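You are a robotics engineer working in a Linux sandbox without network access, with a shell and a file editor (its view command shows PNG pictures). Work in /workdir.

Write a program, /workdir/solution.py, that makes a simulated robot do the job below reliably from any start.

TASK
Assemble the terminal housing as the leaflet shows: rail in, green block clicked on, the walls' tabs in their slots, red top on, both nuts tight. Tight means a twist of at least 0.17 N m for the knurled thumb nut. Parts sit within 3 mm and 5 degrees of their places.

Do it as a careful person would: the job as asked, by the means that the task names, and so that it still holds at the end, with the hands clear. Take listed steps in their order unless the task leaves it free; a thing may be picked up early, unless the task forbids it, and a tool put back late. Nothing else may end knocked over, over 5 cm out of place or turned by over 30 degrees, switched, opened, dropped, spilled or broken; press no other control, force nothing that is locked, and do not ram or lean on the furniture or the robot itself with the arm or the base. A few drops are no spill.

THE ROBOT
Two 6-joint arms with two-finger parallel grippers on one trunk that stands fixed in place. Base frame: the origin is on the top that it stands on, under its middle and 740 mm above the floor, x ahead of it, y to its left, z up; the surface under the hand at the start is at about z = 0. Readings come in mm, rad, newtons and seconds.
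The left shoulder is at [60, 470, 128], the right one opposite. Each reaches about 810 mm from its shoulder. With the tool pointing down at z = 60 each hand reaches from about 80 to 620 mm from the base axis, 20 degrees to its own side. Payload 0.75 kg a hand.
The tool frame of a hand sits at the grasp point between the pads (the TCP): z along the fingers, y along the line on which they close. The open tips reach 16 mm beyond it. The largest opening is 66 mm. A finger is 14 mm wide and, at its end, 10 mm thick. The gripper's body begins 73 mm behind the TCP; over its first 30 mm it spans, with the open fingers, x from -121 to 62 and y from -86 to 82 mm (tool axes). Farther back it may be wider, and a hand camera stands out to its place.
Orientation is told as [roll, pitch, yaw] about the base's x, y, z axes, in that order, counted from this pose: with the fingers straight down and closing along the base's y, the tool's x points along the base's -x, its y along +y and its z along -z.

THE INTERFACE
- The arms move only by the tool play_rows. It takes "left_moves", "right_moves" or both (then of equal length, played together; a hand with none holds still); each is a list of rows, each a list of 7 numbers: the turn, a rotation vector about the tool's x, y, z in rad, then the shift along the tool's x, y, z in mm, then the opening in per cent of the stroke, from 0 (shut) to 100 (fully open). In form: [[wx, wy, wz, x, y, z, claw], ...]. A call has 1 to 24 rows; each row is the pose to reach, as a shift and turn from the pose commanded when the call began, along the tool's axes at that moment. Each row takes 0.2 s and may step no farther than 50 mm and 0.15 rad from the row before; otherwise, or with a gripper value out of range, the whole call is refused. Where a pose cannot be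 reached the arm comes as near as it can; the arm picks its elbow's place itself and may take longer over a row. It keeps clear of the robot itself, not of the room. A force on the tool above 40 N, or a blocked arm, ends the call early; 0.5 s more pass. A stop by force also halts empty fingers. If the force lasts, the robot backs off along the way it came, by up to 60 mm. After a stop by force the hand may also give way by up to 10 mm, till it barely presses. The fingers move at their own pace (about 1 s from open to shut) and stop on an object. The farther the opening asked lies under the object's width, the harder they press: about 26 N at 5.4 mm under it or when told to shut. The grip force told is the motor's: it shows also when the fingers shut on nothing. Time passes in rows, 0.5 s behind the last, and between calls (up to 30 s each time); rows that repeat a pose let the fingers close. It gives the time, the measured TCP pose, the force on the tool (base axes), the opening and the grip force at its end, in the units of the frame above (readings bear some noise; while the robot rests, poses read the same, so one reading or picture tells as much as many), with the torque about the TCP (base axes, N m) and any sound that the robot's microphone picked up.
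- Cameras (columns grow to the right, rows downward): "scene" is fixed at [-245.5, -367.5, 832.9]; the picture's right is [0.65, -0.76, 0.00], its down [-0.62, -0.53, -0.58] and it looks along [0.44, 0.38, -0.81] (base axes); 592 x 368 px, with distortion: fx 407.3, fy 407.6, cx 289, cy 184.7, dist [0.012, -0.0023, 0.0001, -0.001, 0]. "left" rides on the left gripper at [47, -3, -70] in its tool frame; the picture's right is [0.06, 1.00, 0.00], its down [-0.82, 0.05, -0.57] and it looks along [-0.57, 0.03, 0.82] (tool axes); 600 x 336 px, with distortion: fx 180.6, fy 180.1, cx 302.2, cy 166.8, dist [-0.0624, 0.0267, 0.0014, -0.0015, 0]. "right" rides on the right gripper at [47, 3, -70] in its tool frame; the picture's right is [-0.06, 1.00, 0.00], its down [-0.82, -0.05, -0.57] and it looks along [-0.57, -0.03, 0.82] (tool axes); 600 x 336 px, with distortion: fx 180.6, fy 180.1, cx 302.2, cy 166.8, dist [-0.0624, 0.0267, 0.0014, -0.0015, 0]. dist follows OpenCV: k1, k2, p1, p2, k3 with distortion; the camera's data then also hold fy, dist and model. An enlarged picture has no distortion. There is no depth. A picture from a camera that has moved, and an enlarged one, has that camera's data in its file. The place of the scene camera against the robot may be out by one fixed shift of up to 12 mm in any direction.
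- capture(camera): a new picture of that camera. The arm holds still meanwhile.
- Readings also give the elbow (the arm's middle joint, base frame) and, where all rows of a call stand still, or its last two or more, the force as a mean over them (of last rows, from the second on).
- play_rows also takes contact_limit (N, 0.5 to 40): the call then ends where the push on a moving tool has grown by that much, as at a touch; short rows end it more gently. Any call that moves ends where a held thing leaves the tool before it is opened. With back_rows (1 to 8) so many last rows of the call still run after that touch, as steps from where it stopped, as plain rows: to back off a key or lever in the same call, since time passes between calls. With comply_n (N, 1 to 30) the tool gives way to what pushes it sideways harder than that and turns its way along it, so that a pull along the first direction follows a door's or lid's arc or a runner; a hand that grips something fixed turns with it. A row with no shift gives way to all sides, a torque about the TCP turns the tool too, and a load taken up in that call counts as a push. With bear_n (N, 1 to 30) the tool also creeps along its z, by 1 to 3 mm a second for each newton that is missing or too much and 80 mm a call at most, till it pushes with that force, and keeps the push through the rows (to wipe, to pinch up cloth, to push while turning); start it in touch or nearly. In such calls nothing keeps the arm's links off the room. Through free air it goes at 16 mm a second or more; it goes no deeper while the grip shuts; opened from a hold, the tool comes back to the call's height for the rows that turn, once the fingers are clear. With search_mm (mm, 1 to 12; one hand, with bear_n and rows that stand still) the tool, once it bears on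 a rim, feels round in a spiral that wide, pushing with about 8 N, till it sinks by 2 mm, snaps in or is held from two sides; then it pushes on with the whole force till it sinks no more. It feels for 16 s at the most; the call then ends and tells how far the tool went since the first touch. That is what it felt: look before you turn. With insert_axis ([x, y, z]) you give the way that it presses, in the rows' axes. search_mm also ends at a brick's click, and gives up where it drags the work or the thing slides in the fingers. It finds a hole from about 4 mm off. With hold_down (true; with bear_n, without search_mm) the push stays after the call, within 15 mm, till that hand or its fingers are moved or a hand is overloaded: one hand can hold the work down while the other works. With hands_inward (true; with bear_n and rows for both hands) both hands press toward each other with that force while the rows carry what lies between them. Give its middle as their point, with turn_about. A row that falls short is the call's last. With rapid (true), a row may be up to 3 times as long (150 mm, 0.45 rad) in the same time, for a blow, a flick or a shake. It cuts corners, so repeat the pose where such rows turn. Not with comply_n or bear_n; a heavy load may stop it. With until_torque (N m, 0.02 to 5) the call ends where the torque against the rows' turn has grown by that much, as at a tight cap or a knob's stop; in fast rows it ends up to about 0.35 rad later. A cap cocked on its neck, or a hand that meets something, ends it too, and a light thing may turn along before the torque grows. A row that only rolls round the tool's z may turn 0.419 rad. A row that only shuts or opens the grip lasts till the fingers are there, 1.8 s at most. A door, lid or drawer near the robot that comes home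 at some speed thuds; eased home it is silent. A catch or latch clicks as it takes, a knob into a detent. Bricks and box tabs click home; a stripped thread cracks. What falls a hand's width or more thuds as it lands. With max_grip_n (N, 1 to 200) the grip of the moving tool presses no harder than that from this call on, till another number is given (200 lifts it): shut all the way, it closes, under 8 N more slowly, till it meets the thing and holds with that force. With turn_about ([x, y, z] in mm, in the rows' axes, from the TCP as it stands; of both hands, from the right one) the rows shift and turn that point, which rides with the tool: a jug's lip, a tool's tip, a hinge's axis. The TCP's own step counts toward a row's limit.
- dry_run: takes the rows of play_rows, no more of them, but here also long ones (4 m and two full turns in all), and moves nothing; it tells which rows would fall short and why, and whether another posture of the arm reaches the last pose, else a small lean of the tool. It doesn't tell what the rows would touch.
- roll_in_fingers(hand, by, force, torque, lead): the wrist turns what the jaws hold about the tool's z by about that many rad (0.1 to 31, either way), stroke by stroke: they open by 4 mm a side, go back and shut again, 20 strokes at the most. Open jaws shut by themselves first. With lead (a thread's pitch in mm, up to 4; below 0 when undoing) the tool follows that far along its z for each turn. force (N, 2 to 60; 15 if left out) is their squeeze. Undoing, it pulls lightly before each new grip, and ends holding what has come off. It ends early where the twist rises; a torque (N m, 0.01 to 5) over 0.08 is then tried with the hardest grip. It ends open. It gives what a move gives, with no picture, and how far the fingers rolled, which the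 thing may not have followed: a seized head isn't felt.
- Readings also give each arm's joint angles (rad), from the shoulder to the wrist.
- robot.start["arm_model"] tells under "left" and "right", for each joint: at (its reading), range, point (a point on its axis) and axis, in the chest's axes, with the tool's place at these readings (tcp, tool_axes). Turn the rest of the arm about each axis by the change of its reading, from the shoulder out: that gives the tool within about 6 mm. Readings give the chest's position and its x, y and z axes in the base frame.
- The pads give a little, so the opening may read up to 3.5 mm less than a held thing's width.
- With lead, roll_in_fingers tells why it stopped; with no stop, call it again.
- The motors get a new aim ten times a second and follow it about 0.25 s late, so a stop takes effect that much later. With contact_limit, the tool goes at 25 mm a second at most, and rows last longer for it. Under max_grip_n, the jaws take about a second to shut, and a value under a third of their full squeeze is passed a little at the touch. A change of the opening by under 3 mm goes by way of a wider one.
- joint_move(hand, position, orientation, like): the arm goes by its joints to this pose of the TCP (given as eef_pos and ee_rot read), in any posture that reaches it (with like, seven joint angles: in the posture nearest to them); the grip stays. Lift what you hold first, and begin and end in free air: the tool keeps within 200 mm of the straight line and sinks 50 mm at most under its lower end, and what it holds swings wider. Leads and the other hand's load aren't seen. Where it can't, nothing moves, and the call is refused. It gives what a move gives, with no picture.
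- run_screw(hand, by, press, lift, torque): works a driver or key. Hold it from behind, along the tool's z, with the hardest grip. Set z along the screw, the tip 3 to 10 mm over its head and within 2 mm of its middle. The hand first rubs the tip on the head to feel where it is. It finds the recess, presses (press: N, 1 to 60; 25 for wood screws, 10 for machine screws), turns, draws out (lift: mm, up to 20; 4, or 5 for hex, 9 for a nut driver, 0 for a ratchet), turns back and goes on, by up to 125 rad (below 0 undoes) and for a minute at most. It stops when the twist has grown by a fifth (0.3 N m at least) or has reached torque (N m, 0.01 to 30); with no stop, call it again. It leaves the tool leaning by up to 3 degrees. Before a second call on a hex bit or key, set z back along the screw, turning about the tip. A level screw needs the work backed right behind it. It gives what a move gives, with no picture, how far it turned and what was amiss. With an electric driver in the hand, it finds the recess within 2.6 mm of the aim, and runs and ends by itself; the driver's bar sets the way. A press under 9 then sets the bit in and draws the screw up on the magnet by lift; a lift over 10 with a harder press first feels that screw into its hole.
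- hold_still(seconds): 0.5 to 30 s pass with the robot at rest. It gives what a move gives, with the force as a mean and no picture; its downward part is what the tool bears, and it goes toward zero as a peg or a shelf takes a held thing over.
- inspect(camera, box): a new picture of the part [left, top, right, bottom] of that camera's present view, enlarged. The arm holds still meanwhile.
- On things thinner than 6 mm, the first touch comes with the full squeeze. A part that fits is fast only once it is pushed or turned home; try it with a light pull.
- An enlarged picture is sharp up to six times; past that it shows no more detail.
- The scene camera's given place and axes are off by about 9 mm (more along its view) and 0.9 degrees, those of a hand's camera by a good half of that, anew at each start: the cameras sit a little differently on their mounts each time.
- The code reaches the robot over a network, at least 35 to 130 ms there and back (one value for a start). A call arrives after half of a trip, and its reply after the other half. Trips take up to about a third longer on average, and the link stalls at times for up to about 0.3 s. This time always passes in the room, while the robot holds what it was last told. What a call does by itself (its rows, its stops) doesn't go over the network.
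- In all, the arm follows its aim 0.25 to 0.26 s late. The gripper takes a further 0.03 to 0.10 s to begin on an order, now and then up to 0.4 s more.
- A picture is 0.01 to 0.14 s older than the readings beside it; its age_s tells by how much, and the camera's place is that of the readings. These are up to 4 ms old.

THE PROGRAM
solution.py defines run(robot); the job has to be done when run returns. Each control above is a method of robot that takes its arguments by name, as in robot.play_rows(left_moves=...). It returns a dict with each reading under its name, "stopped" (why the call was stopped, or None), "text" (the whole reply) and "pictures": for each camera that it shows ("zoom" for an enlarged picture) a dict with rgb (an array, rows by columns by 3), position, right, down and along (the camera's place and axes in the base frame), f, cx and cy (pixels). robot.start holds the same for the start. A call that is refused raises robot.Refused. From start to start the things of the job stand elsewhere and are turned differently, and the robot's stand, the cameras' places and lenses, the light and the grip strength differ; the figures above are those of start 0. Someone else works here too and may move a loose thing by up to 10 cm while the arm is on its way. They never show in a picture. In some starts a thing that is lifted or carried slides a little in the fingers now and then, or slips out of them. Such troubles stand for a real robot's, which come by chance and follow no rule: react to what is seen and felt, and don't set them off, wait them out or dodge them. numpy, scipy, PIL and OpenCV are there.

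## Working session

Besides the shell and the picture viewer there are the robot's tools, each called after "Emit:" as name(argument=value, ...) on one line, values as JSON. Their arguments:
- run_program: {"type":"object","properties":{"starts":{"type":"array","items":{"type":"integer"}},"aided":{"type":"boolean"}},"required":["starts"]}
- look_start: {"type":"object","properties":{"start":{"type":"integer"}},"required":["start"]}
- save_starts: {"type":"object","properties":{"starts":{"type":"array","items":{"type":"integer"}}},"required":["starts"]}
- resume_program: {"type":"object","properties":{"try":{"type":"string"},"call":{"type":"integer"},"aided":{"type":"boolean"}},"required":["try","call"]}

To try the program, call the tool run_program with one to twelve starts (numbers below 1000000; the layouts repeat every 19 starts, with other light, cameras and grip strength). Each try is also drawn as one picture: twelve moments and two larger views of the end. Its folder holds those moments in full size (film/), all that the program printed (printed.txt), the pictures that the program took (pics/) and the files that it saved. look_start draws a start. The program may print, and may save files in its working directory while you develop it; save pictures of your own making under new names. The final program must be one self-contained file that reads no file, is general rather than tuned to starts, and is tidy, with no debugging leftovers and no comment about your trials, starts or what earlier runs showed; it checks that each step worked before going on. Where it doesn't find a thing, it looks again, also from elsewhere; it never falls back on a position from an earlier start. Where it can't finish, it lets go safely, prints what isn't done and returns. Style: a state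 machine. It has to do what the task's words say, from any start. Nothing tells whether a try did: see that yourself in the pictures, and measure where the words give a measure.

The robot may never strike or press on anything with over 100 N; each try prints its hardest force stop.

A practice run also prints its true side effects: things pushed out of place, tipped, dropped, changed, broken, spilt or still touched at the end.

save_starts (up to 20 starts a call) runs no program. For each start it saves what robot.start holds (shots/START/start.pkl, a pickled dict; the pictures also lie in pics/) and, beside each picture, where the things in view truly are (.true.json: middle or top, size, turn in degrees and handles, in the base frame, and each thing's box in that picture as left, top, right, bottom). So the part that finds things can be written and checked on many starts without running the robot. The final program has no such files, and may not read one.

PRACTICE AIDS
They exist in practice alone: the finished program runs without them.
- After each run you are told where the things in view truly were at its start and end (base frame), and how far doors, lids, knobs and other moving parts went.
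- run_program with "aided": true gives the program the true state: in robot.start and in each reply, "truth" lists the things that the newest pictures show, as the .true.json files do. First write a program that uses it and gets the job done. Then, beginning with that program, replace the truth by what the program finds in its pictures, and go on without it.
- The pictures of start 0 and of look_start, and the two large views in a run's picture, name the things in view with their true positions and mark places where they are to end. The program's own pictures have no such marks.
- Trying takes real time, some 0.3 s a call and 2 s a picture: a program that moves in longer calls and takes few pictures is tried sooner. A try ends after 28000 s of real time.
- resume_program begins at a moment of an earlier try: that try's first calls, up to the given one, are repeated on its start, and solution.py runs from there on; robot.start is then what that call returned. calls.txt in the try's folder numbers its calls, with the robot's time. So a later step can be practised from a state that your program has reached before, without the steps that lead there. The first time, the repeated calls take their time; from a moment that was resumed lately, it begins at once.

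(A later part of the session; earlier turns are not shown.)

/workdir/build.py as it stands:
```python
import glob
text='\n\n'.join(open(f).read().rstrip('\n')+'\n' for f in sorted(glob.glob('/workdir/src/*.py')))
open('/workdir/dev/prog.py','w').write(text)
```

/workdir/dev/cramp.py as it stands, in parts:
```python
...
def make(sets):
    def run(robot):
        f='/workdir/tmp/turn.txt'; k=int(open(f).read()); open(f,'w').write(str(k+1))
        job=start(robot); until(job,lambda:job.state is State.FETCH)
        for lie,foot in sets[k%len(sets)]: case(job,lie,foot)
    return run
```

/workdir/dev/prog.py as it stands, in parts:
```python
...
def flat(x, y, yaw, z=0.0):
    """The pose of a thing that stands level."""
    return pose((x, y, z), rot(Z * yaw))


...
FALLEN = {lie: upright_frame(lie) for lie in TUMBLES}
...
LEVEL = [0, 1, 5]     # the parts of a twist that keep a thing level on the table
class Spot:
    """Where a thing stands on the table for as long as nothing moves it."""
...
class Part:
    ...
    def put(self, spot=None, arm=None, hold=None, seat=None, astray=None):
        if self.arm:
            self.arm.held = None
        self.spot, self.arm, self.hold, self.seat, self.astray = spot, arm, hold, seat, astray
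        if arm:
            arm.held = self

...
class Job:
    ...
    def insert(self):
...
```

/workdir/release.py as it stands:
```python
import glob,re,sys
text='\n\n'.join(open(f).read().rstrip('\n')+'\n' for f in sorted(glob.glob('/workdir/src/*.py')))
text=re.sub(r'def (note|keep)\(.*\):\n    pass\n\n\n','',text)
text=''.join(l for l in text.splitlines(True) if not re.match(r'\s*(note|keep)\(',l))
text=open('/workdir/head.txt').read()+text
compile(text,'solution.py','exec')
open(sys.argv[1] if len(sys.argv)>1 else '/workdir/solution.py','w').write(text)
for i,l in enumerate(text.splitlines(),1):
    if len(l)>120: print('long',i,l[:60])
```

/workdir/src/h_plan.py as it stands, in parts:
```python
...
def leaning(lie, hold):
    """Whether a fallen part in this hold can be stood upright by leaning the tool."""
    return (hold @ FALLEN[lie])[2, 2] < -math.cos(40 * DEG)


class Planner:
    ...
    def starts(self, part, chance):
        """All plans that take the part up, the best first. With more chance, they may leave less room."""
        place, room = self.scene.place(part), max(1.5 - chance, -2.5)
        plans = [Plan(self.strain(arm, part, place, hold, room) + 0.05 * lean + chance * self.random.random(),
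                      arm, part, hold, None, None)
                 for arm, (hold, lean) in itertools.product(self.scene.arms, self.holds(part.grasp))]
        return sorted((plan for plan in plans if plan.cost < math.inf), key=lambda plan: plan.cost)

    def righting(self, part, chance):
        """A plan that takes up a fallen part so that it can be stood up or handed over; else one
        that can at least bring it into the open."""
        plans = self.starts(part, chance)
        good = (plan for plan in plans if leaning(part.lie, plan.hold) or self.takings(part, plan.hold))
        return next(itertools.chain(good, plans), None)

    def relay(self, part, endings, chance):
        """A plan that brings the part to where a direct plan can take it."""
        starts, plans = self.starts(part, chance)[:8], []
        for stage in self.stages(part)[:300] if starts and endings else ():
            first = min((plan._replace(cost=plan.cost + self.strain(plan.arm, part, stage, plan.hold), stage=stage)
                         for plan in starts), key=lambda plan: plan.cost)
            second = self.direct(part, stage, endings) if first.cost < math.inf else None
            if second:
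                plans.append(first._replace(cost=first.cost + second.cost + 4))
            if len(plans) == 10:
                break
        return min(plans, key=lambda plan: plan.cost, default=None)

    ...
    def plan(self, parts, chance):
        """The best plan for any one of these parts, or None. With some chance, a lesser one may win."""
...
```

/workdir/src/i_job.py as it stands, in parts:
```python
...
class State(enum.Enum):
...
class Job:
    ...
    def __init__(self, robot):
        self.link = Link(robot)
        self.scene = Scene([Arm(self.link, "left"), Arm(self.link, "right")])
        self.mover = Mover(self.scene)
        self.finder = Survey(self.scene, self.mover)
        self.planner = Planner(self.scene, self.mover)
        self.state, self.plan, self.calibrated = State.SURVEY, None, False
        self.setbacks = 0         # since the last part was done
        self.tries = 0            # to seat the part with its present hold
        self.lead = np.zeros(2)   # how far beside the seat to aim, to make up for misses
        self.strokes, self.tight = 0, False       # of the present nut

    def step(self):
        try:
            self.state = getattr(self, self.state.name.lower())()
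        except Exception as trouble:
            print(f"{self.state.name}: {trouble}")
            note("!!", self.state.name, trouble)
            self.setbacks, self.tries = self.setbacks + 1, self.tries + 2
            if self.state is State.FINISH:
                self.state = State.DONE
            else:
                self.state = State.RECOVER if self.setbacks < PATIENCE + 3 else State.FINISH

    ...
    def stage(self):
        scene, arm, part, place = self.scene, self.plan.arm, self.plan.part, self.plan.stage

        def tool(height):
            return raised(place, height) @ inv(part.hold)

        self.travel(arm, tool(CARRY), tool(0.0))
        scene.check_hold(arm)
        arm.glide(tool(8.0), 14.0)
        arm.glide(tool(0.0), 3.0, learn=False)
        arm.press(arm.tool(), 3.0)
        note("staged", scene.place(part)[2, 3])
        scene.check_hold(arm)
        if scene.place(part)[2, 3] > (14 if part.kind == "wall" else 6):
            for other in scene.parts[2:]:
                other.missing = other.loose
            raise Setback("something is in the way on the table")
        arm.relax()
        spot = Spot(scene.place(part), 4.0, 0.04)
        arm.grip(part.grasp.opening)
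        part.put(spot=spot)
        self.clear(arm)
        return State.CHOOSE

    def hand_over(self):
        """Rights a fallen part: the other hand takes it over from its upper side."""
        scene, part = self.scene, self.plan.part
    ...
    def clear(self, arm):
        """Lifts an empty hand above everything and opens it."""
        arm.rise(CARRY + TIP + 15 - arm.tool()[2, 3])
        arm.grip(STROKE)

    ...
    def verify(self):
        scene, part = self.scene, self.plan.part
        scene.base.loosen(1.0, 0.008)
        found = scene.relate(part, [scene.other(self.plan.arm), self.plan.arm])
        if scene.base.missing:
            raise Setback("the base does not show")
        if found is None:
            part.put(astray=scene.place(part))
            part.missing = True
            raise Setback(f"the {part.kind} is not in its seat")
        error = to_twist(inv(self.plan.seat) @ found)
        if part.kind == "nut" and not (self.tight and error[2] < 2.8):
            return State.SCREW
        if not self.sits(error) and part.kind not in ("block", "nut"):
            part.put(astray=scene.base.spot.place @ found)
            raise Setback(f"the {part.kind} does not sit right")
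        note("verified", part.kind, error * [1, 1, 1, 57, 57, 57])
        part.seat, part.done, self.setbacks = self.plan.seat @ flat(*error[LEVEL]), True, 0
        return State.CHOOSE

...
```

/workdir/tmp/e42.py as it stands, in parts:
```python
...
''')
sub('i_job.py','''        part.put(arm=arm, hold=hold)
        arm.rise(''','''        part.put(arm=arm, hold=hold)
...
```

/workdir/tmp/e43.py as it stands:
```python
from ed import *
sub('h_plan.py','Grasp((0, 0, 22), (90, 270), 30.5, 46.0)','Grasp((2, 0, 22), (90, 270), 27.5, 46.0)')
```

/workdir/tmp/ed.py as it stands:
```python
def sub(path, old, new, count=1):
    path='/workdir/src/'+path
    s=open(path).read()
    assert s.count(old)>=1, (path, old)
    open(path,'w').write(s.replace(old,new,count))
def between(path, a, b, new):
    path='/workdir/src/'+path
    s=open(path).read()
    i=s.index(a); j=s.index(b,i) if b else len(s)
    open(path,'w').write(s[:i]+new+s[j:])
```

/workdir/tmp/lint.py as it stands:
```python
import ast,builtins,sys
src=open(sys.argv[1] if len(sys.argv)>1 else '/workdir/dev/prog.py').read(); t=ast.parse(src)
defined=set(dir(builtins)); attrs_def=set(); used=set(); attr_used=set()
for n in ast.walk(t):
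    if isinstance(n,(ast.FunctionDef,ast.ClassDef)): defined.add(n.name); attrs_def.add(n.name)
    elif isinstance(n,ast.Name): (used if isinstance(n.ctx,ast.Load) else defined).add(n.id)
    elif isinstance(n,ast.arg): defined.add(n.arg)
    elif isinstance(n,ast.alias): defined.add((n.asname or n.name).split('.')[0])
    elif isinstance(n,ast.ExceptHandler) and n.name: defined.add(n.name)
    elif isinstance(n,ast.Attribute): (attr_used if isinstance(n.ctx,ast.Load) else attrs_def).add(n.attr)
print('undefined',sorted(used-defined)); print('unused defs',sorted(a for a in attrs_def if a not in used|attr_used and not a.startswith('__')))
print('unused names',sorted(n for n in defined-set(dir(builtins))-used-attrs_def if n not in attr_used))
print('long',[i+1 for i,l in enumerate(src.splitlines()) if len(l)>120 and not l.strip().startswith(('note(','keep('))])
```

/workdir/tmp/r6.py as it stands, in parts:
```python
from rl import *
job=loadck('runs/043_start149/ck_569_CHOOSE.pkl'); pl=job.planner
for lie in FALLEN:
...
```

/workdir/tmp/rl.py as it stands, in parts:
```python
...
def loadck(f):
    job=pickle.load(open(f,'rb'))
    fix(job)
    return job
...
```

View /workdir/tmp/v.png

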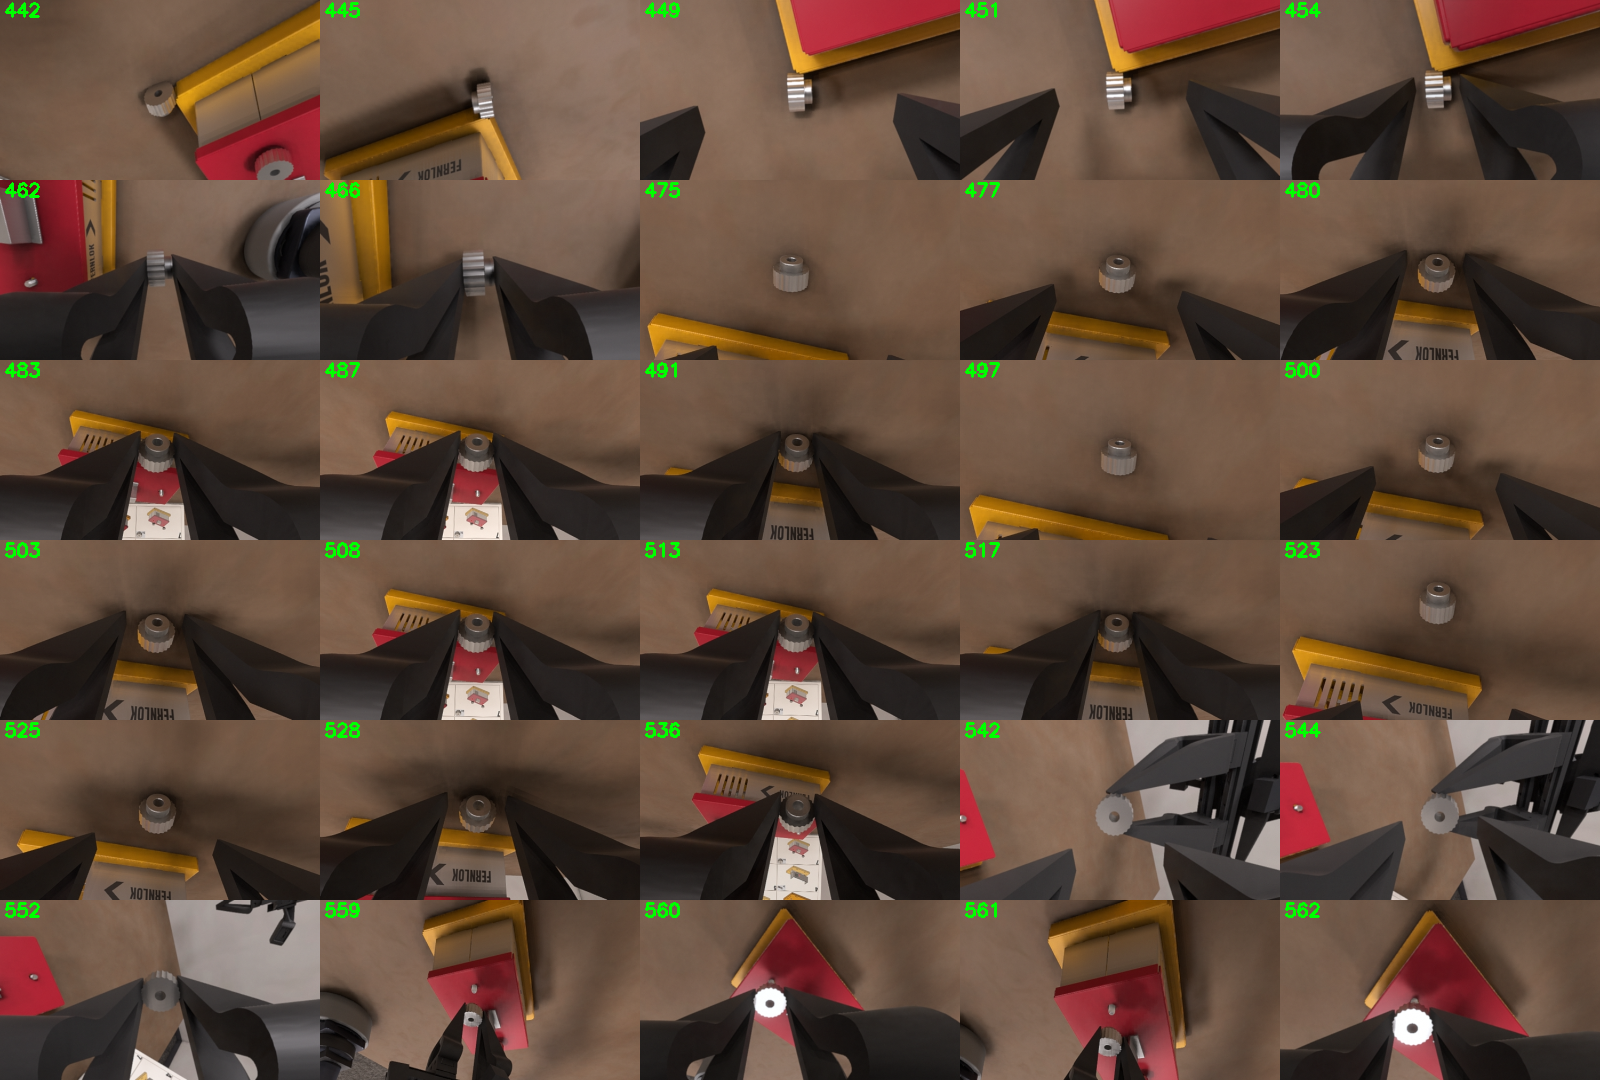

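```bash
cd /workdir; cat > tmp/e44.py <<'E'
from ed import *
between('h_plan.py','''        plans = self.starts(part, chance)
        good = (''','''    def relay(''','''        def cost(plan):
            if leaning(part.lie, plan.hold):
                return plan.cost - 8
            takings = self.takings(part, plan.hold)
            return plan.cost + (3 * takings[0][0] if takings else 100)

        return min(self.starts(part, chance)[:40], key=cost, default=None)

''')
sub('h_plan.py','''        one that can at least''','''        one that can at least''') if False else None
sub('h_plan.py','''bring it into the open."""
        def cost''','''bring it into the open."""

        def cost''')
sub('i_job.py','''        self.setbacks = 0         # since the last part was done
''','''        self.setbacks = self.stagings = 0         # since the last part was done
''')
sub('i_job.py','''        part.put(spot=spot)
        self.clear(arm)
        return State.CHOOSE''','''        part.put(spot=spot)
        self.clear(arm)
        self.stagings += 1
        if self.stagings > 2:
            self.setbacks += 1
        return State.CHOOSE''')
sub('i_job.py','''        part.seat, part.done, self.setbacks = self.plan.seat @ flat(*error[LEVEL]), True, 0
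''','''        part.seat, part.done = self.plan.seat @ flat(*error[LEVEL]), True
        self.setbacks = self.stagings = 0
''')
between('i_job.py','''        self.setbacks = self.stagings = 0         #''','''
    def step''','''        self.setbacks = self.stagings = 0         # since the last part was done
        self.tries = 0                            # to seat the part with its present hold
        self.lead = np.zeros(2)                   # how far beside the seat to aim, to make up for misses
        self.strokes, self.tight = 0, False       # of the present nut
''')
E
python3 tmp/e44.py && python3 build.py; grep -n -A14 "def righting" src/h_plan.py; sed -n 20,45p src/i_job.py
cat > tmp/r7.py <<'E'
from rl import *
import time
job=loadck('runs/043_start149/ck_569_CHOOSE.pkl'); pl=job.planner; rng=np.random.default_rng(0)
for lie in FALLEN:
    part=next(p for p in job.scene.parts[::-1] if lie.startswith(p.kind)); old=(part.lie,part.seat,part.spot); part.lie=lie
    out=[]; t=time.time()
    for k in range(6):
        part.put(spot=Spot(flat(rng.uniform(170,330),rng.uniform(-230,-90),rng.uniform(0,6.3)),1,.01))
        p=pl.righting(part,1.5)
        tk=p and pl.takings(part,p.hold)
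        out.append('none' if p is None else f"{p.arm.name[0]}{math.degrees(math.acos(min(1,-p.hold[2,2]))):.0f}:"+('L' if leaning(lie,p.hold) else f'{tk[0][0]:.1f}' if tk else '-'))
    print(lie,out,'%.1fs'%((time.time()-t)/6),flush=True)
    part.lie=old[0]; part.put(seat=old[1],spot=old[2])
E
python3 tmp/r7.py
```

```text
130:    def righting(self, part, chance):
131-        """A plan that takes up a fallen part so that it can be stood up or handed over; else one
132-        that can at least bring it into the open."""
133-
134-        def cost(plan):
135-            if leaning(part.lie, plan.hold):
136-                return plan.cost - 8
137-            takings = self.takings(part, plan.hold)
138-            return plan.cost + (3 * takings[0][0] if takings else 100)
139-
140-        return min(self.starts(part, chance)[:40], key=cost, default=None)
141-
142-    def relay(self, part, endings, chance):
143-        """A plan that brings the part to where a direct plan can take it."""
144-        starts, plans = self.starts(part, chance)[:8], []
class Job:
    """Each state is the method of its name, which gives the next state or raises a setback."""

    def __init__(self, robot):
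        self.link = Link(robot)
        self.scene = Scene([Arm(self.link, "left"), Arm(self.link, "right")])
        self.mover = Mover(self.scene)
        self.finder = Survey(self.scene, self.mover)
        self.planner = Planner(self.scene, self.mover)
        self.state, self.plan, self.calibrated = State.SURVEY, None, False
        self.setbacks = self.stagings = 0         # since the last part was done
        self.tries = 0                            # to seat the part with its present hold
        self.lead = np.zeros(2)                   # how far beside the seat to aim, to make up for misses
        self.strokes, self.tight = 0, False       # of the present nut

    def step(self):
        try:
            self.state = getattr(self, self.state.name.lower())()
        except Exception as trouble:
            print(f"{self.state.name}: {trouble}")
            note("!!", self.state.name, trouble)
            self.setbacks, self.tries = self.setbacks + 1, self.tries + 2
            if self.state is State.FINISH:
                self.state = State.DONE
            else:
                self.state = State.RECOVER if self.setbacks < PATIENCE + 3 else State.FINISH
rail over ['r0:-2.4', 'r0:-2.4', 'r0:-2.4', 'r0:-2.4', 'r0:-2.4', 'r0:-2.4'] 0.2s
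block over ['r0:-2.4', 'r0:-2.4', 'r0:-2.4', 'r14:-2.4', 'r0:-2.4', 'r14:-2.4'] 0.4s
block on side ['r0:-2.4', 'r14:-2.4', 'r14:-2.4', 'r14:-2.4', 'r0:-2.4', 'l14:-2.4'] 0.2s
block on end ['r0:-2.4', 'r14:-2.4', 'r14:-2.4', 'r0:-2.4', 'r14:-2.4', 'r14:-2.4'] 0.2s
wall over ['r0:-2.4', 'r0:-2.4', 'r14:-2.4', 'r0:-2.4', 'r0:-2.4', 'r0:-2.4'] 0.2s
wall on back ['r0:-2.4', 'r0:-2.4', 'r14:-2.4', 'r0:-2.4', 'r0:-2.4', 'r0:-2.4'] 0.1s
wall on ends ['r0:-2.4', 'r0:-2.4', 'r0:-2.4', 'r0:-2.4', 'r0:-2.4', 'r0:-2.4'] 0.1s
nut over ['r0:-2.4', 'r0:-2.4', 'r0:-2.4', 'r0:-2.4', 'r0:-2.4', 'r0:-2.4'] 2.8s
nut on rim ['r28:-1.6', 'r28:-1.6', 'r28:-1.6', 'r28:-1.6', 'r28:-1.6', 'r28:-1.6'] 0.6s
nut aslant ['r14:L', 'r14:L', 'r14:L', 'r28:L', 'r14:L', 'r14:L'] 0.5s
```

```bash
cd /workdir; sed -i 's/self.starts(part, chance)\[:40\], key=cost/self.starts(part, chance), key=cost/' src/h_plan.py; python3 build.py; echo 0 > tmp/turn.txt
cat > solution.py <<'E'
import sys; sys.path.insert(0,'/workdir/dev')
from cramp import *
run=make([[('nut on rim',False),('nut on rim',True)]])
E
```

```text
(no output)
```

Emit:
run_program(starts=[149,3,5,6], aided=true)

```text
start 149: the program ran to its end; ended at 483 s after 217 calls; force stops 0; side effects: none; picture: runs/049_start149/film.png
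truly, at the start (base frame, mm): slotted housing base middle [326.0, 124.0, 40.0], turned 140.0 degrees; top hat rail middle [569.0, -254.0, 10.0], turned -152.0 degrees; bent housing wall middle [499.0, 147.0, 32.0], turned 99.0 degrees; bent housing wall middle [331.0, 337.0, 32.0], turned -78.0 degrees; housing top middle [148.0, -248.0, 15.0], turned 98.0 degrees; terminal block middle [384.0, -92.0, 16.0], turned -151.0 degrees; knurled thumb nut middle [292.0, -80.0, 8.0], turned -122.0 degrees; knurled thumb nut middle [461.0, -72.0, 8.0], turned -58.0 degrees; housing leaflet middle [660.0, 52.0, 133.0], turned -88.0 degrees
truly, at the end (base frame, mm): slotted housing base middle [326.0, 124.0, 40.0], turned 140.0 degrees; top hat rail middle [569.0, -254.0, 10.0], turned -152.0 degrees; bent housing wall middle [499.0, 147.0, 32.0], turned 99.0 degrees; bent housing wall middle [331.0, 337.0, 32.0], turned -78.0 degrees; housing top middle [148.0, -248.0, 15.0], turned 98.0 degrees; terminal block middle [384.0, -92.0, 16.0], turned -151.0 degrees; knurled thumb nut middle [292.0, -80.0, 8.0], turned -122.0 degrees; knurled thumb nut middle [217.0, 7.0, 8.0], turned -98.0 degrees
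RESULT nut on rim False True
The nut slipped from the right hand.

start 3: the program ran to its end; ended at 485 s after 222 calls; force stops 0; side effects: none; picture: runs/049_start3/film.png
truly, at the start (base frame, mm): slotted housing base middle [179.0, -10.0, 40.0], turned -106.0 degrees; top hat rail middle [432.0, -305.0, 10.0], turned -54.0 degrees; bent housing wall middle [318.0, 97.0, 32.0], turned 105.0 degrees; bent housing wall middle [313.0, 301.0, 32.0], turned -64.0 degrees; housing top middle [182.0, -282.0, 15.0], turned -32.0 degrees; terminal block middle [124.0, 271.0, 16.0], turned -77.0 degrees; knurled thumb nut middle [291.0, -112.0, 8.0], turned 87.0 degrees; knurled thumb nut middle [83.0, 146.0, 8.0], turned -50.0 degrees; housing leaflet middle [545.0, -4.0, 133.0], turned -91.0 degrees
truly, at the end (base frame, mm): slotted housing base middle [179.0, -10.0, 40.0], turned -106.0 degrees; top hat rail middle [432.0, -305.0, 10.0], turned -54.0 degrees; bent housing wall middle [318.0, 97.0, 32.0], turned 105.0 degrees; bent housing wall middle [313.0, 301.0, 32.0], turned -64.0 degrees; housing top middle [182.0, -282.0, 15.0], turned -32.0 degrees; terminal block middle [124.0, 271.0, 16.0], turned -77.0 degrees; knurled thumb nut middle [273.0, -83.0, 8.0], turned -36.0 degrees; knurled thumb nut middle [83.0, 146.0, 8.0], turned -50.0 degrees; housing leaflet middle [545.0, -4.0, 133.0], turned -91.0 degrees
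RESULT nut on rim False True

start 5: the program ran to its end; ended at 474 s after 211 calls; force stops 0; side effects: none; picture: runs/049_start5/film.png
truly, at the start (base frame, mm): slotted housing base middle [270.0, -66.0, 40.0], turned 88.0 degrees; top hat rail middle [242.0, -323.0, 10.0], turned -44.0 degrees; bent housing wall middle [112.0, 241.0, 32.0], turned -101.0 degrees; bent housing wall middle [349.0, 163.0, 32.0], turned -49.0 degrees; housing top middle [54.0, -267.0, 15.0], turned 33.0 degrees; terminal block middle [389.0, -164.0, 16.0], turned 34.0 degrees; knurled thumb nut middle [348.0, -241.0, 8.0], turned 152.0 degrees; knurled thumb nut middle [114.0, -117.0, 8.0], turned 53.0 degrees; housing leaflet middle [564.0, -28.0, 133.0], turned -89.0 degrees
truly, at the end (base frame, mm): slotted housing base middle [270.0, -66.0, 40.0], turned 88.0 degrees; top hat rail middle [242.0, -323.0, 10.0], turned -44.0 degrees; bent housing wall middle [112.0, 241.0, 32.0], turned -101.0 degrees; bent housing wall middle [349.0, 163.0, 32.0], turned -49.0 degrees; housing top middle [54.0, -267.0, 15.0], turned 33.0 degrees; terminal block middle [389.0, -164.0, 16.0], turned 34.0 degrees; knurled thumb nut middle [135.0, -1.0, 8.0], turned 158.0 degrees; knurled thumb nut middle [114.0, -117.0, 8.0], turned 53.0 degrees; housing leaflet middle [564.0, -28.0, 133.0], turned -89.0 degrees
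RESULT nut on rim False True

start 6: the program ran to its end; ended at 499 s after 221 calls; force stops 0; side effects: none; picture: runs/049_start6/film.png
truly, at the start (base frame, mm): slotted housing base middle [260.0, 63.0, 40.0], turned 158.0 degrees; top hat rail middle [413.0, -76.0, 10.0], turned -170.0 degrees; bent housing wall middle [262.0, 239.0, 32.0], turned -123.0 degrees; bent housing wall middle [432.0, 436.0, 32.0], turned -71.0 degrees; housing top middle [137.0, -235.0, 15.0], turned -166.0 degrees; terminal block middle [491.0, 189.0, 16.0], turned -42.0 degrees; knurled thumb nut middle [193.0, -119.0, 8.0], turned 33.0 degrees; knurled thumb nut middle [493.0, -186.0, 8.0], turned 177.0 degrees; housing leaflet middle [680.0, 122.0, 133.0], turned -89.0 degrees
truly, at the end (base frame, mm): slotted housing base middle [261.0, 63.0, 40.0], turned 158.0 degrees; top hat rail middle [413.0, -76.0, 10.0], turned -170.0 degrees; bent housing wall middle [262.0, 239.0, 32.0], turned -123.0 degrees; bent housing wall middle [432.0, 436.0, 32.0], turned -71.0 degrees; housing top middle [137.0, -235.0, 15.0], turned -166.0 degrees; terminal block middle [491.0, 189.0, 16.0], turned -42.0 degrees; knurled thumb nut middle [193.0, -119.0, 8.0], turned 33.0 degrees; knurled thumb nut middle [275.0, -125.0, 8.0], turned -76.0 degrees
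RESULT nut on rim False True
The nut slipped from the left hand.
```

```bash
cd /workdir; cp old/solution_047.py solution.py; for s in 149 3 5 6; do echo "#### $s"; grep -v "settle\| check \|locate\|^  \|^ *~" runs/049_start$s/notes.txt | sed -n '/TIPPED/,$p' | cut -c1-150; done
```

```text
#### 149
97 TIPPED nut on rim
97 HEM 1.64 [250.4 187.9 0.0]
109 grip 14.50 31.30 [-0.3 -0.4 -0.2]
113 hold nut 0.96 [0.8 -0.1 -1.8 0.1 0.1 0.1]
116 staged 1.42
117 hold nut 0.98 [0.2 -0.2 -0.4 0.0 0.0 -0.2]
121 == SEARCH
130 == CHOOSE
130 == FETCH nut on rim left 1.70 [[0 0 4.50] [90 270] 14.00 30.00]
139 grip 14.70 31.10 [0.6 -0.1 0.4]
141 == CHOOSE
141 == STAGE
144 hold nut 0.94 [0.2 0.1 -0.3 -0.0 0.0 0.1]
147 staged 0.32
148 hold nut 0.98 [4.1 0.0 0.8 0.2 0.5 -1.3]
152 == CHOOSE
152 == FETCH nut on rim left 1.57 None
167 grip 21.30 30.80 [-0.1 0.3 -0.0]
168 == CHOOSE
168 == HAND_OVER
169 hold nut 0.97 [-0.3 0.1 -0.5 -0.2 2.0 -0.3]
183 take 21.70 31.00
187 == CHOOSE
187 RESULT nut on rim False True
189 hold nut 0.95 [0.1 0.3 1.9 -0.0 0.5 0.0]
192 staged 1.28
193 hold nut 0.98 [-0.4 0.2 0.6 0.3 0.4 0.0]
197 CASE nut on rim True
197 TIP nut on rim 8 right
206 grip 21.60 31.10 [0.1 -0.4 -0.8]
213 Traceback (most recent call last):
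prog.Blocked: the right hand fell short

#### 3
93 TIPPED nut on rim
93 HEM 1.65 [148.2 -105.7 0.0]
105 grip 15.00 22.50 [-0.6 0.1 -0.3]
109 hold nut 0.98 [0.3 0.2 -2.0 -0.1 0.0 0.5]
112 staged 1.12
113 hold nut 0.98 [4.9 0.3 3.6 0.2 0.4 -0.4]
117 == SEARCH
126 == CHOOSE
126 == FETCH nut on rim right 1.70 [[0 0 4.50] [90 270] 14.00 30.00]
137 grip 14.90 23.30 [0.5 0.2 -0.9]
139 == CHOOSE
139 == STAGE
141 hold nut 0.83 [2.6 0.2 2.1 0.1 0.3 0.1]
144 staged -1.23
145 hold nut 0.96 [2.3 0.2 1.7 -0.0 0.3 -0.0]
149 == CHOOSE
149 == FETCH nut on rim left 1.55 None
166 grip 21.40 23.40 [-1.2 1.6 -0.5]
167 == CHOOSE
167 == HAND_OVER
168 hold nut 0.98 [-0.0 -0.3 -1.0 0.1 1.7 0.2]
180 take 21.40 23.50
184 == CHOOSE
184 RESULT nut on rim False True
186 hold nut 0.95 [-1.0 0.3 -0.1 0.4 -0.1 -0.0]
189 staged 0.95
190 hold nut 0.98 [-0.0 0.2 -0.1 0.4 -0.3 -0.0]
194 CASE nut on rim True
194 TIP nut on rim 20 right
204 grip 22.90 23.20 [-0.6 -0.2 -0.2]
222 TIPPED nut over
#### 5
99 TIPPED nut on rim
99 HEM 1.68 [345.2 -67.2 0.0]
116 grip 14.80 31.00 [-0.5 0.3 -0.8]
120 hold nut 0.89 [1.2 0.1 2.3 0.1 0.1 -0.1]
123 staged -0.63
124 hold nut 0.98 [-1.0 0.1 -2.5 0.4 -0.1 -0.1]
128 == SEARCH
136 == CHOOSE
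136 == FETCH nut on rim right 1.51 [[0 0 4.50] [90 270] 14.00 30.00]
146 grip 14.80 30.90 [0.0 0.8 -0.6]
148 == CHOOSE
148 == STAGE
151 hold nut 0.00 [0.0 -0.0 0.0 0.0 0.0 0.0]
154 staged -0.95
155 hold nut 0.96 [0.4 0.1 -0.7 0.1 0.0 -0.1]
159 == CHOOSE
159 == FETCH nut on rim right 0.90 None
174 grip 21.60 30.70 [0.2 -1.1 -0.1]
175 == CHOOSE
175 == HAND_OVER
176 hold nut 0.98 [-0.1 -0.0 0.3 -0.0 0.8 -0.1]
192 take 21.50 31.30
197 == CHOOSE
197 RESULT nut on rim False True
200 hold nut 0.98 [0.1 0.2 -0.2 0.1 -0.1 -0.0]
203 staged 1.59
204 hold nut 0.98 [0.4 0.0 -0.6 -0.2 -0.1 -0.0]
208 CASE nut on rim True
208 Traceback (most recent call last):
TypeError: cannot unpack non-iterable NoneType object

#### 6
97 TIPPED nut on rim
97 HEM 1.67 [238.3 -0.5 0.0]
105 grip 15.00 26.80 [-0.3 0.7 -0.6]
110 hold nut 0.98 [0.6 0.3 -0.7 0.0 0.0 -0.4]
113 staged 1.02
114 hold nut 0.94 [0.1 0.3 -0.5 0.1 -0.1 -0.1]
118 == SEARCH
129 == CHOOSE
129 == FETCH nut on rim right 2.14 [[0 0 4.50] [90 270] 14.00 30.00]
139 grip 14.80 27.00 [-0.6 -0.9 -0.3]
141 == CHOOSE
141 == STAGE
143 hold nut 0.80 [-1.8 -0.7 5.7 0.0 0.9 0.4]
146 staged -3.87
147 hold nut 0.00 [-0.0 0.0 -0.0 0.0 0.0 0.0]
151 == CHOOSE
151 == FETCH nut on rim right 1.49 None
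165 grip 21.50 26.60 [-0.2 0.3 -0.5]
166 == CHOOSE
166 == HAND_OVER
167 hold nut 0.98 [-0.0 -0.0 0.4 -0.0 0.1 0.1]
180 take 21.20 26.90
186 == CHOOSE
186 RESULT nut on rim False True
188 hold nut 0.95 [0.3 -0.0 0.5 0.2 0.3 0.0]
191 staged -0.71
192 hold nut 0.98 [0.2 -0.0 -0.3 0.2 0.4 -0.0]
196 CASE nut on rim True
196 TIP nut on rim 20 left
210 grip 23.00 26.60 [0.1 -0.8 0.9]
217 Traceback (most recent call last):
prog.Blocked: the left hand fell short
```

```bash
cd /workdir; for s in 149 6; do sed -n '/^21[37] Traceback/,$p' runs/049_start$s/notes.txt | grep -v "^ *~\|^ *\^" | head -12 | cut -c1-170; tail -12 runs/049_start$s/calls.txt | tr '\n' ';'; echo; tail -2 runs/049_start$s/moves.txt | cut -c1-300; done
```

```text
213 Traceback (most recent call last):
  File "/workdir/dev/cramp.py", line 47, in case
    if lie!=part.lie: tip_over(job,part,lie)
  File "/workdir/dev/cramp.py", line 26, in tip_over
    arm.grip(part.grasp.opening); arm.withdraw(50); part.put(spot=spot); job.clear(arm)
  File "/workdir/dev/prog.py", line 837, in withdraw
    self.glide(self.tool() @ pose(-distance * Z), 10.0, learn=False)
  File "/workdir/dev/prog.py", line 827, in glide
    self.follow(path, learn)
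  File "/workdir/dev/harness.py", line 67, in follow
    s._q0=s.q; s._n=len(path); return _follow(s,path,learn)
  File "/workdir/dev/prog.py", line 810, in follow
206 455.5 s play_rows;207 458.3 s play_rows;208 463.0 s play_rows;209 467.6 s play_rows;210 469.6 s play_rows;211 473.4 s play_rows;212 475.0 s play_rows;213 476.4 s play_rows;214 477.8 s play_rows;215 479.2 s play_rows;216 481.8 s play_rows;217 483.2 s play_rows;
["right", 44, [1.4363920210865877, 0.4611052308136738, 1.3694527926587448, -0.518363987666892, 1.2729091423597905, -1.537731477806127], [1.5714944216962923, 0.8884591378665866, 0.855964240480415, -0.9771331489420862, 1.9175419858581093, 2.0285958061337936], [1.5735501947904613, 0.8902438652298085, 0
["right", 13, [1.5735501947904613, 0.8902438652298085, 0.8576199671362841, -0.9749599788295431, 1.9198019888532174, 2.0272350272630844], [1.5714944216962923, 1.027958314589194, 0.9285929001523526, -0.925492848335421, 1.7912525527133907, 2.2067758848914205], [1.5703222928011313, 1.031201942826981, 0.
217 Traceback (most recent call last):
  File "/workdir/dev/cramp.py", line 47, in case
    if lie!=part.lie: tip_over(job,part,lie)
  File "/workdir/dev/cramp.py", line 26, in tip_over
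    arm.grip(part.grasp.opening); arm.withdraw(50); part.put(spot=spot); job.clear(arm)
  File "/workdir/dev/prog.py", line 837, in withdraw
    self.glide(self.tool() @ pose(-distance * Z), 10.0, learn=False)
  File "/workdir/dev/prog.py", line 827, in glide
    self.follow(path, learn)
  File "/workdir/dev/harness.py", line 67, in follow
    s._q0=s.q; s._n=len(path); return _follow(s,path,learn)
  File "/workdir/dev/prog.py", line 810, in follow
210 471.7 s play_rows;211 474.6 s play_rows;212 479.3 s play_rows;213 483.9 s play_rows;214 485.7 s play_rows;215 489.6 s play_rows;216 490.8 s play_rows;217 492.4 s play_rows;218 493.9 s play_rows;219 496.1 s play_rows;220 497.9 s play_rows;221 499.4 s play_rows;
["left", 43, [-1.4719429911696558, 0.7733277308758636, 0.8216409851830102, 0.4294513068267318, 1.7634933151972942, 1.2140369034688516], [-1.5495205749945251, 0.7717676972590352, 1.0807813714125598, 1.2004849171366638, 1.2300075526099128, -2.2681385719412805], [-1.5487269828889196, 0.773580456354078,
["left", 13, [-1.5487269828889196, 0.773580456354078, 1.0797495633792955, 1.1941965822002478, 1.2300933043162074, -2.2663994637166445], [-1.5495205749945251, 0.9274935567373209, 1.1375163475939374, 1.284709574586777, 1.1652047017723135, -2.487282596161287], [-1.5472484728533331, 0.9233499158949419, 
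```

```bash
cd /workdir; python3 release.py && python3 tmp/lint.py; cp solution.py old/solution_050.py; diff old/solution_047.py solution.py; grep -n "#" solution.py | grep -iv "^[0-9]*:# ----" | grep -i "start\b\|trial\|run \|earlier\|debug"
```

```text
undefined []
unused defs ['align', 'choose', 'fetch', 'finish', 'hand_over', 'insert', 'recover', 'release', 'run', 'screw', 'survey', 'thread', 'tighten', 'verify']
unused names ['words']
long []
1852,1854c1852,1859
<         plans = self.starts(part, chance)
<         good = (plan for plan in plans if leaning(part.lie, plan.hold) or self.takings(part, plan.hold))
<         return next(itertools.chain(good, plans), None)
---
> 
>         def cost(plan):
>             if leaning(part.lie, plan.hold):
>                 return plan.cost - 8
>             takings = self.takings(part, plan.hold)
>             return plan.cost + (3 * takings[0][0] if takings else 100)
> 
>         return min(self.starts(part, chance), key=cost, default=None)
1994,1996c1999,2001
<         self.setbacks = 0         # since the last part was done
<         self.tries = 0            # to seat the part with its present hold
<         self.lead = np.zeros(2)   # how far beside the seat to aim, to make up for misses
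---
>         self.setbacks = self.stagings = 0         # since the last part was done
>         self.tries = 0                            # to seat the part with its present hold
>         self.lead = np.zeros(2)                   # how far beside the seat to aim, to make up for misses
2144a2150,2152
>         self.stagings += 1
>         if self.stagings > 2:
>             self.setbacks += 1
2313c2321,2322
<         part.seat, part.done, self.setbacks = self.plan.seat @ flat(*error[LEVEL]), True, 0
---
>         part.seat, part.done = self.plan.seat @ flat(*error[LEVEL]), True
>         self.setbacks = self.stagings = 0
632:# Joints run from the waist to the wrist's roll and count the same way in both arms.
```

Emit:
run_program(starts=[161,162,163,164,165])

```text
start 161: the program ran to its end; ended at 1068 s after 634 calls; force stops 0; side effects: none; picture: runs/050_start161/film.png
truly, at the start (base frame, mm): slotted housing base middle [179.0, -54.0, 40.0], turned 81.0 degrees; top hat rail middle [-18.0, 136.0, 10.0], turned 97.0 degrees; bent housing wall middle [189.0, -258.0, 32.0], turned -89.0 degrees; bent housing wall middle [36.0, -261.0, 32.0], turned -158.0 degrees; housing top middle [107.0, 159.0, 15.0], turned 57.0 degrees; terminal block middle [383.0, -124.0, 16.0], turned -39.0 degrees; knurled thumb nut middle [376.0, 100.0, 8.0], turned 2.0 degrees; knurled thumb nut middle [261.0, 116.0, 8.0], turned 16.0 degrees
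truly, at the end (base frame, mm): slotted housing base middle [178.0, -52.0, 40.0], turned 82.0 degrees; bent housing wall middle [155.0, -49.0, 40.0], turned -98.0 degrees; bent housing wall middle [200.0, -55.0, 40.0], turned 82.0 degrees; housing top middle [179.0, -52.0, 78.0], turned 82.0 degrees; terminal block middle [177.0, -53.0, 42.0], turned 82.0 degrees; knurled thumb nut middle [170.0, -106.0, 80.0], turned 154.0 degrees; knurled thumb nut middle [186.0, 3.0, 80.0], turned 110.0 degrees
ALIGN: the right hand does not get to its place
A nut is turned with 0.31 N m.
A nut is turned with 0.37 N m.
The housing is assembled and both nuts are tight.

start 162: the program ran to its end; ended at 989 s after 540 calls; force stops 0; side effects: none; picture: runs/050_start162/film.png
truly, at the start (base frame, mm): slotted housing base middle [233.0, -24.0, 40.0], turned -74.0 degrees; top hat rail middle [454.0, -314.0, 10.0], turned 124.0 degrees; bent housing wall middle [243.0, 360.0, 32.0], turned 39.0 degrees; bent housing wall middle [385.0, 199.0, 32.0], turned -172.0 degrees; housing top middle [147.0, -246.0, 15.0], turned 20.0 degrees; terminal block middle [364.0, 17.0, 16.0], turned -25.0 degrees; knurled thumb nut middle [183.0, 126.0, 8.0], turned 127.0 degrees; knurled thumb nut middle [434.0, -199.0, 8.0], turned -89.0 degrees; housing leaflet middle [593.0, -12.0, 133.0], turned -90.0 degrees
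truly, at the end (base frame, mm): slotted housing base middle [232.0, -25.0, 40.0], turned -74.0 degrees; top hat rail middle [231.0, -25.0, 26.0], turned -75.0 degrees; bent housing wall middle [210.0, -30.0, 40.0], turned -75.0 degrees; bent housing wall middle [254.0, -18.0, 40.0], turned 106.0 degrees; housing top middle [233.0, -24.0, 78.0], turned 105.0 degrees; terminal block middle [231.0, -25.0, 42.0], turned -74.0 degrees; knurled thumb nut middle [217.0, 28.0, 80.0], turned -105.0 degrees; knurled thumb nut middle [247.0, -78.0, 80.0], turned 1.0 degrees
A nut is turned with 0.36 N m.
A nut is turned with 0.33 N m.
The housing is assembled and both nuts are tight.

start 163: the program ran to its end; ended at 1003 s after 589 calls; force stops 0; side effects: none; picture: runs/050_start163/film.png
truly, at the start (base frame, mm): slotted housing base middle [202.0, 40.0, 40.0], turned -86.0 degrees; top hat rail middle [376.0, -324.0, 10.0], turned 86.0 degrees; bent housing wall middle [217.0, 265.0, 32.0], turned -86.0 degrees; bent housing wall middle [334.0, 34.0, 32.0], turned -95.0 degrees; housing top middle [271.0, -167.0, 15.0], turned -176.0 degrees; terminal block middle [124.0, 212.0, 16.0], turned -114.0 degrees; knurled thumb nut middle [326.0, 157.0, 8.0], turned -116.0 degrees; knurled thumb nut middle [415.0, 94.0, 8.0], turned -137.0 degrees; housing leaflet middle [565.0, 27.0, 133.0], turned -85.0 degrees
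truly, at the end (base frame, mm): slotted housing base middle [204.0, 39.0, 40.0], turned -86.0 degrees; top hat rail middle [204.0, 39.0, 26.0], turned 95.0 degrees; bent housing wall middle [181.0, 38.0, 40.0], turned -86.0 degrees; bent housing wall middle [226.0, 41.0, 40.0], turned 94.0 degrees; housing top middle [203.0, 39.0, 78.0], turned -86.0 degrees; terminal block middle [204.0, 39.0, 42.0], turned -86.0 degrees; knurled thumb nut middle [200.0, 94.0, 80.0], turned 3.0 degrees; knurled thumb nut middle [208.0, -16.0, 80.0], turned -12.0 degrees
A nut is turned with 0.30 N m.
A nut is turned with 0.37 N m.
The housing is assembled and both nuts are tight.

start 164: the program ran to its end; ended at 1011 s after 584 calls; force stops 0; side effects: none; picture: runs/050_start164/film.png
truly, at the start (base frame, mm): slotted housing base middle [272.0, 8.0, 40.0], turned -78.0 degrees; top hat rail middle [308.0, -152.0, 10.0], turned -154.0 degrees; bent housing wall middle [145.0, 283.0, 32.0], turned 91.0 degrees; bent housing wall middle [423.0, 281.0, 32.0], turned -131.0 degrees; housing top middle [355.0, -393.0, 15.0], turned -122.0 degrees; terminal block middle [397.0, 82.0, 16.0], turned 121.0 degrees; knurled thumb nut middle [243.0, 192.0, 8.0], turned 59.0 degrees; knurled thumb nut middle [297.0, 190.0, 8.0], turned 21.0 degrees; housing leaflet middle [621.0, 41.0, 133.0], turned -87.0 degrees
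truly, at the end (base frame, mm): slotted housing base middle [271.0, 10.0, 40.0], turned -78.0 degrees; top hat rail middle [271.0, 10.0, 26.0], turned -77.0 degrees; bent housing wall middle [293.0, 15.0, 40.0], turned 102.0 degrees; bent housing wall middle [248.0, 5.0, 40.0], turned -78.0 degrees; housing top middle [270.0, 8.0, 78.0], turned -78.0 degrees; terminal block middle [271.0, 10.0, 42.0], turned 102.0 degrees; knurled thumb nut middle [282.0, -44.0, 80.0], turned 159.0 degrees; knurled thumb nut middle [259.0, 63.0, 80.0], turned 107.0 degrees
A nut is turned with 0.31 N m.
A nut is turned with 0.32 N m.
The housing is assembled and both nuts are tight.

start 165: the program ran to its end; ended at 1211 s after 714 calls; force stops 0; side effects: none; picture: runs/050_start165/film.png
truly, at the start (base frame, mm): slotted housing base middle [367.0, 109.0, 40.0], turned -103.0 degrees; top hat rail middle [401.0, -229.0, 10.0], turned 111.0 degrees; bent housing wall middle [208.0, 302.0, 32.0], turned 66.0 degrees; bent housing wall middle [367.0, 358.0, 32.0], turned -139.0 degrees; housing top middle [189.0, -334.0, 15.0], turned -28.0 degrees; terminal block middle [217.0, 169.0, 16.0], turned -140.0 degrees; knurled thumb nut middle [467.0, -76.0, 8.0], turned -126.0 degrees; knurled thumb nut middle [389.0, -60.0, 8.0], turned 9.0 degrees; housing leaflet middle [607.0, -134.0, 133.0], turned -88.0 degrees
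truly, at the end (base frame, mm): slotted housing base middle [366.0, 110.0, 40.0], turned -104.0 degrees; top hat rail middle [366.0, 111.0, 26.0], turned -104.0 degrees; bent housing wall middle [345.0, 116.0, 40.0], turned -104.0 degrees; bent housing wall middle [389.0, 104.0, 40.0], turned 76.0 degrees; housing top middle [366.0, 111.0, 78.0], turned -104.0 degrees; terminal block middle [366.0, 111.0, 42.0], turned -104.0 degrees; knurled thumb nut middle [380.0, 163.0, 80.0], turned 18.0 degrees; knurled thumb nut middle [353.0, 56.0, 80.0], turned 153.0 degrees; housing leaflet middle [607.0, -134.0, 133.0], turned -88.0 degrees
FETCH: stopped in row 11 (left hand): the held thing left the tool; the commanded pose is now the measured one
The rail slipped from the left hand.
FETCH: the top is not where it was
A nut is turned with 0.34 N m.
A nut is turned with 0.29 N m.
The housing is assembled and both nuts are tight.
```

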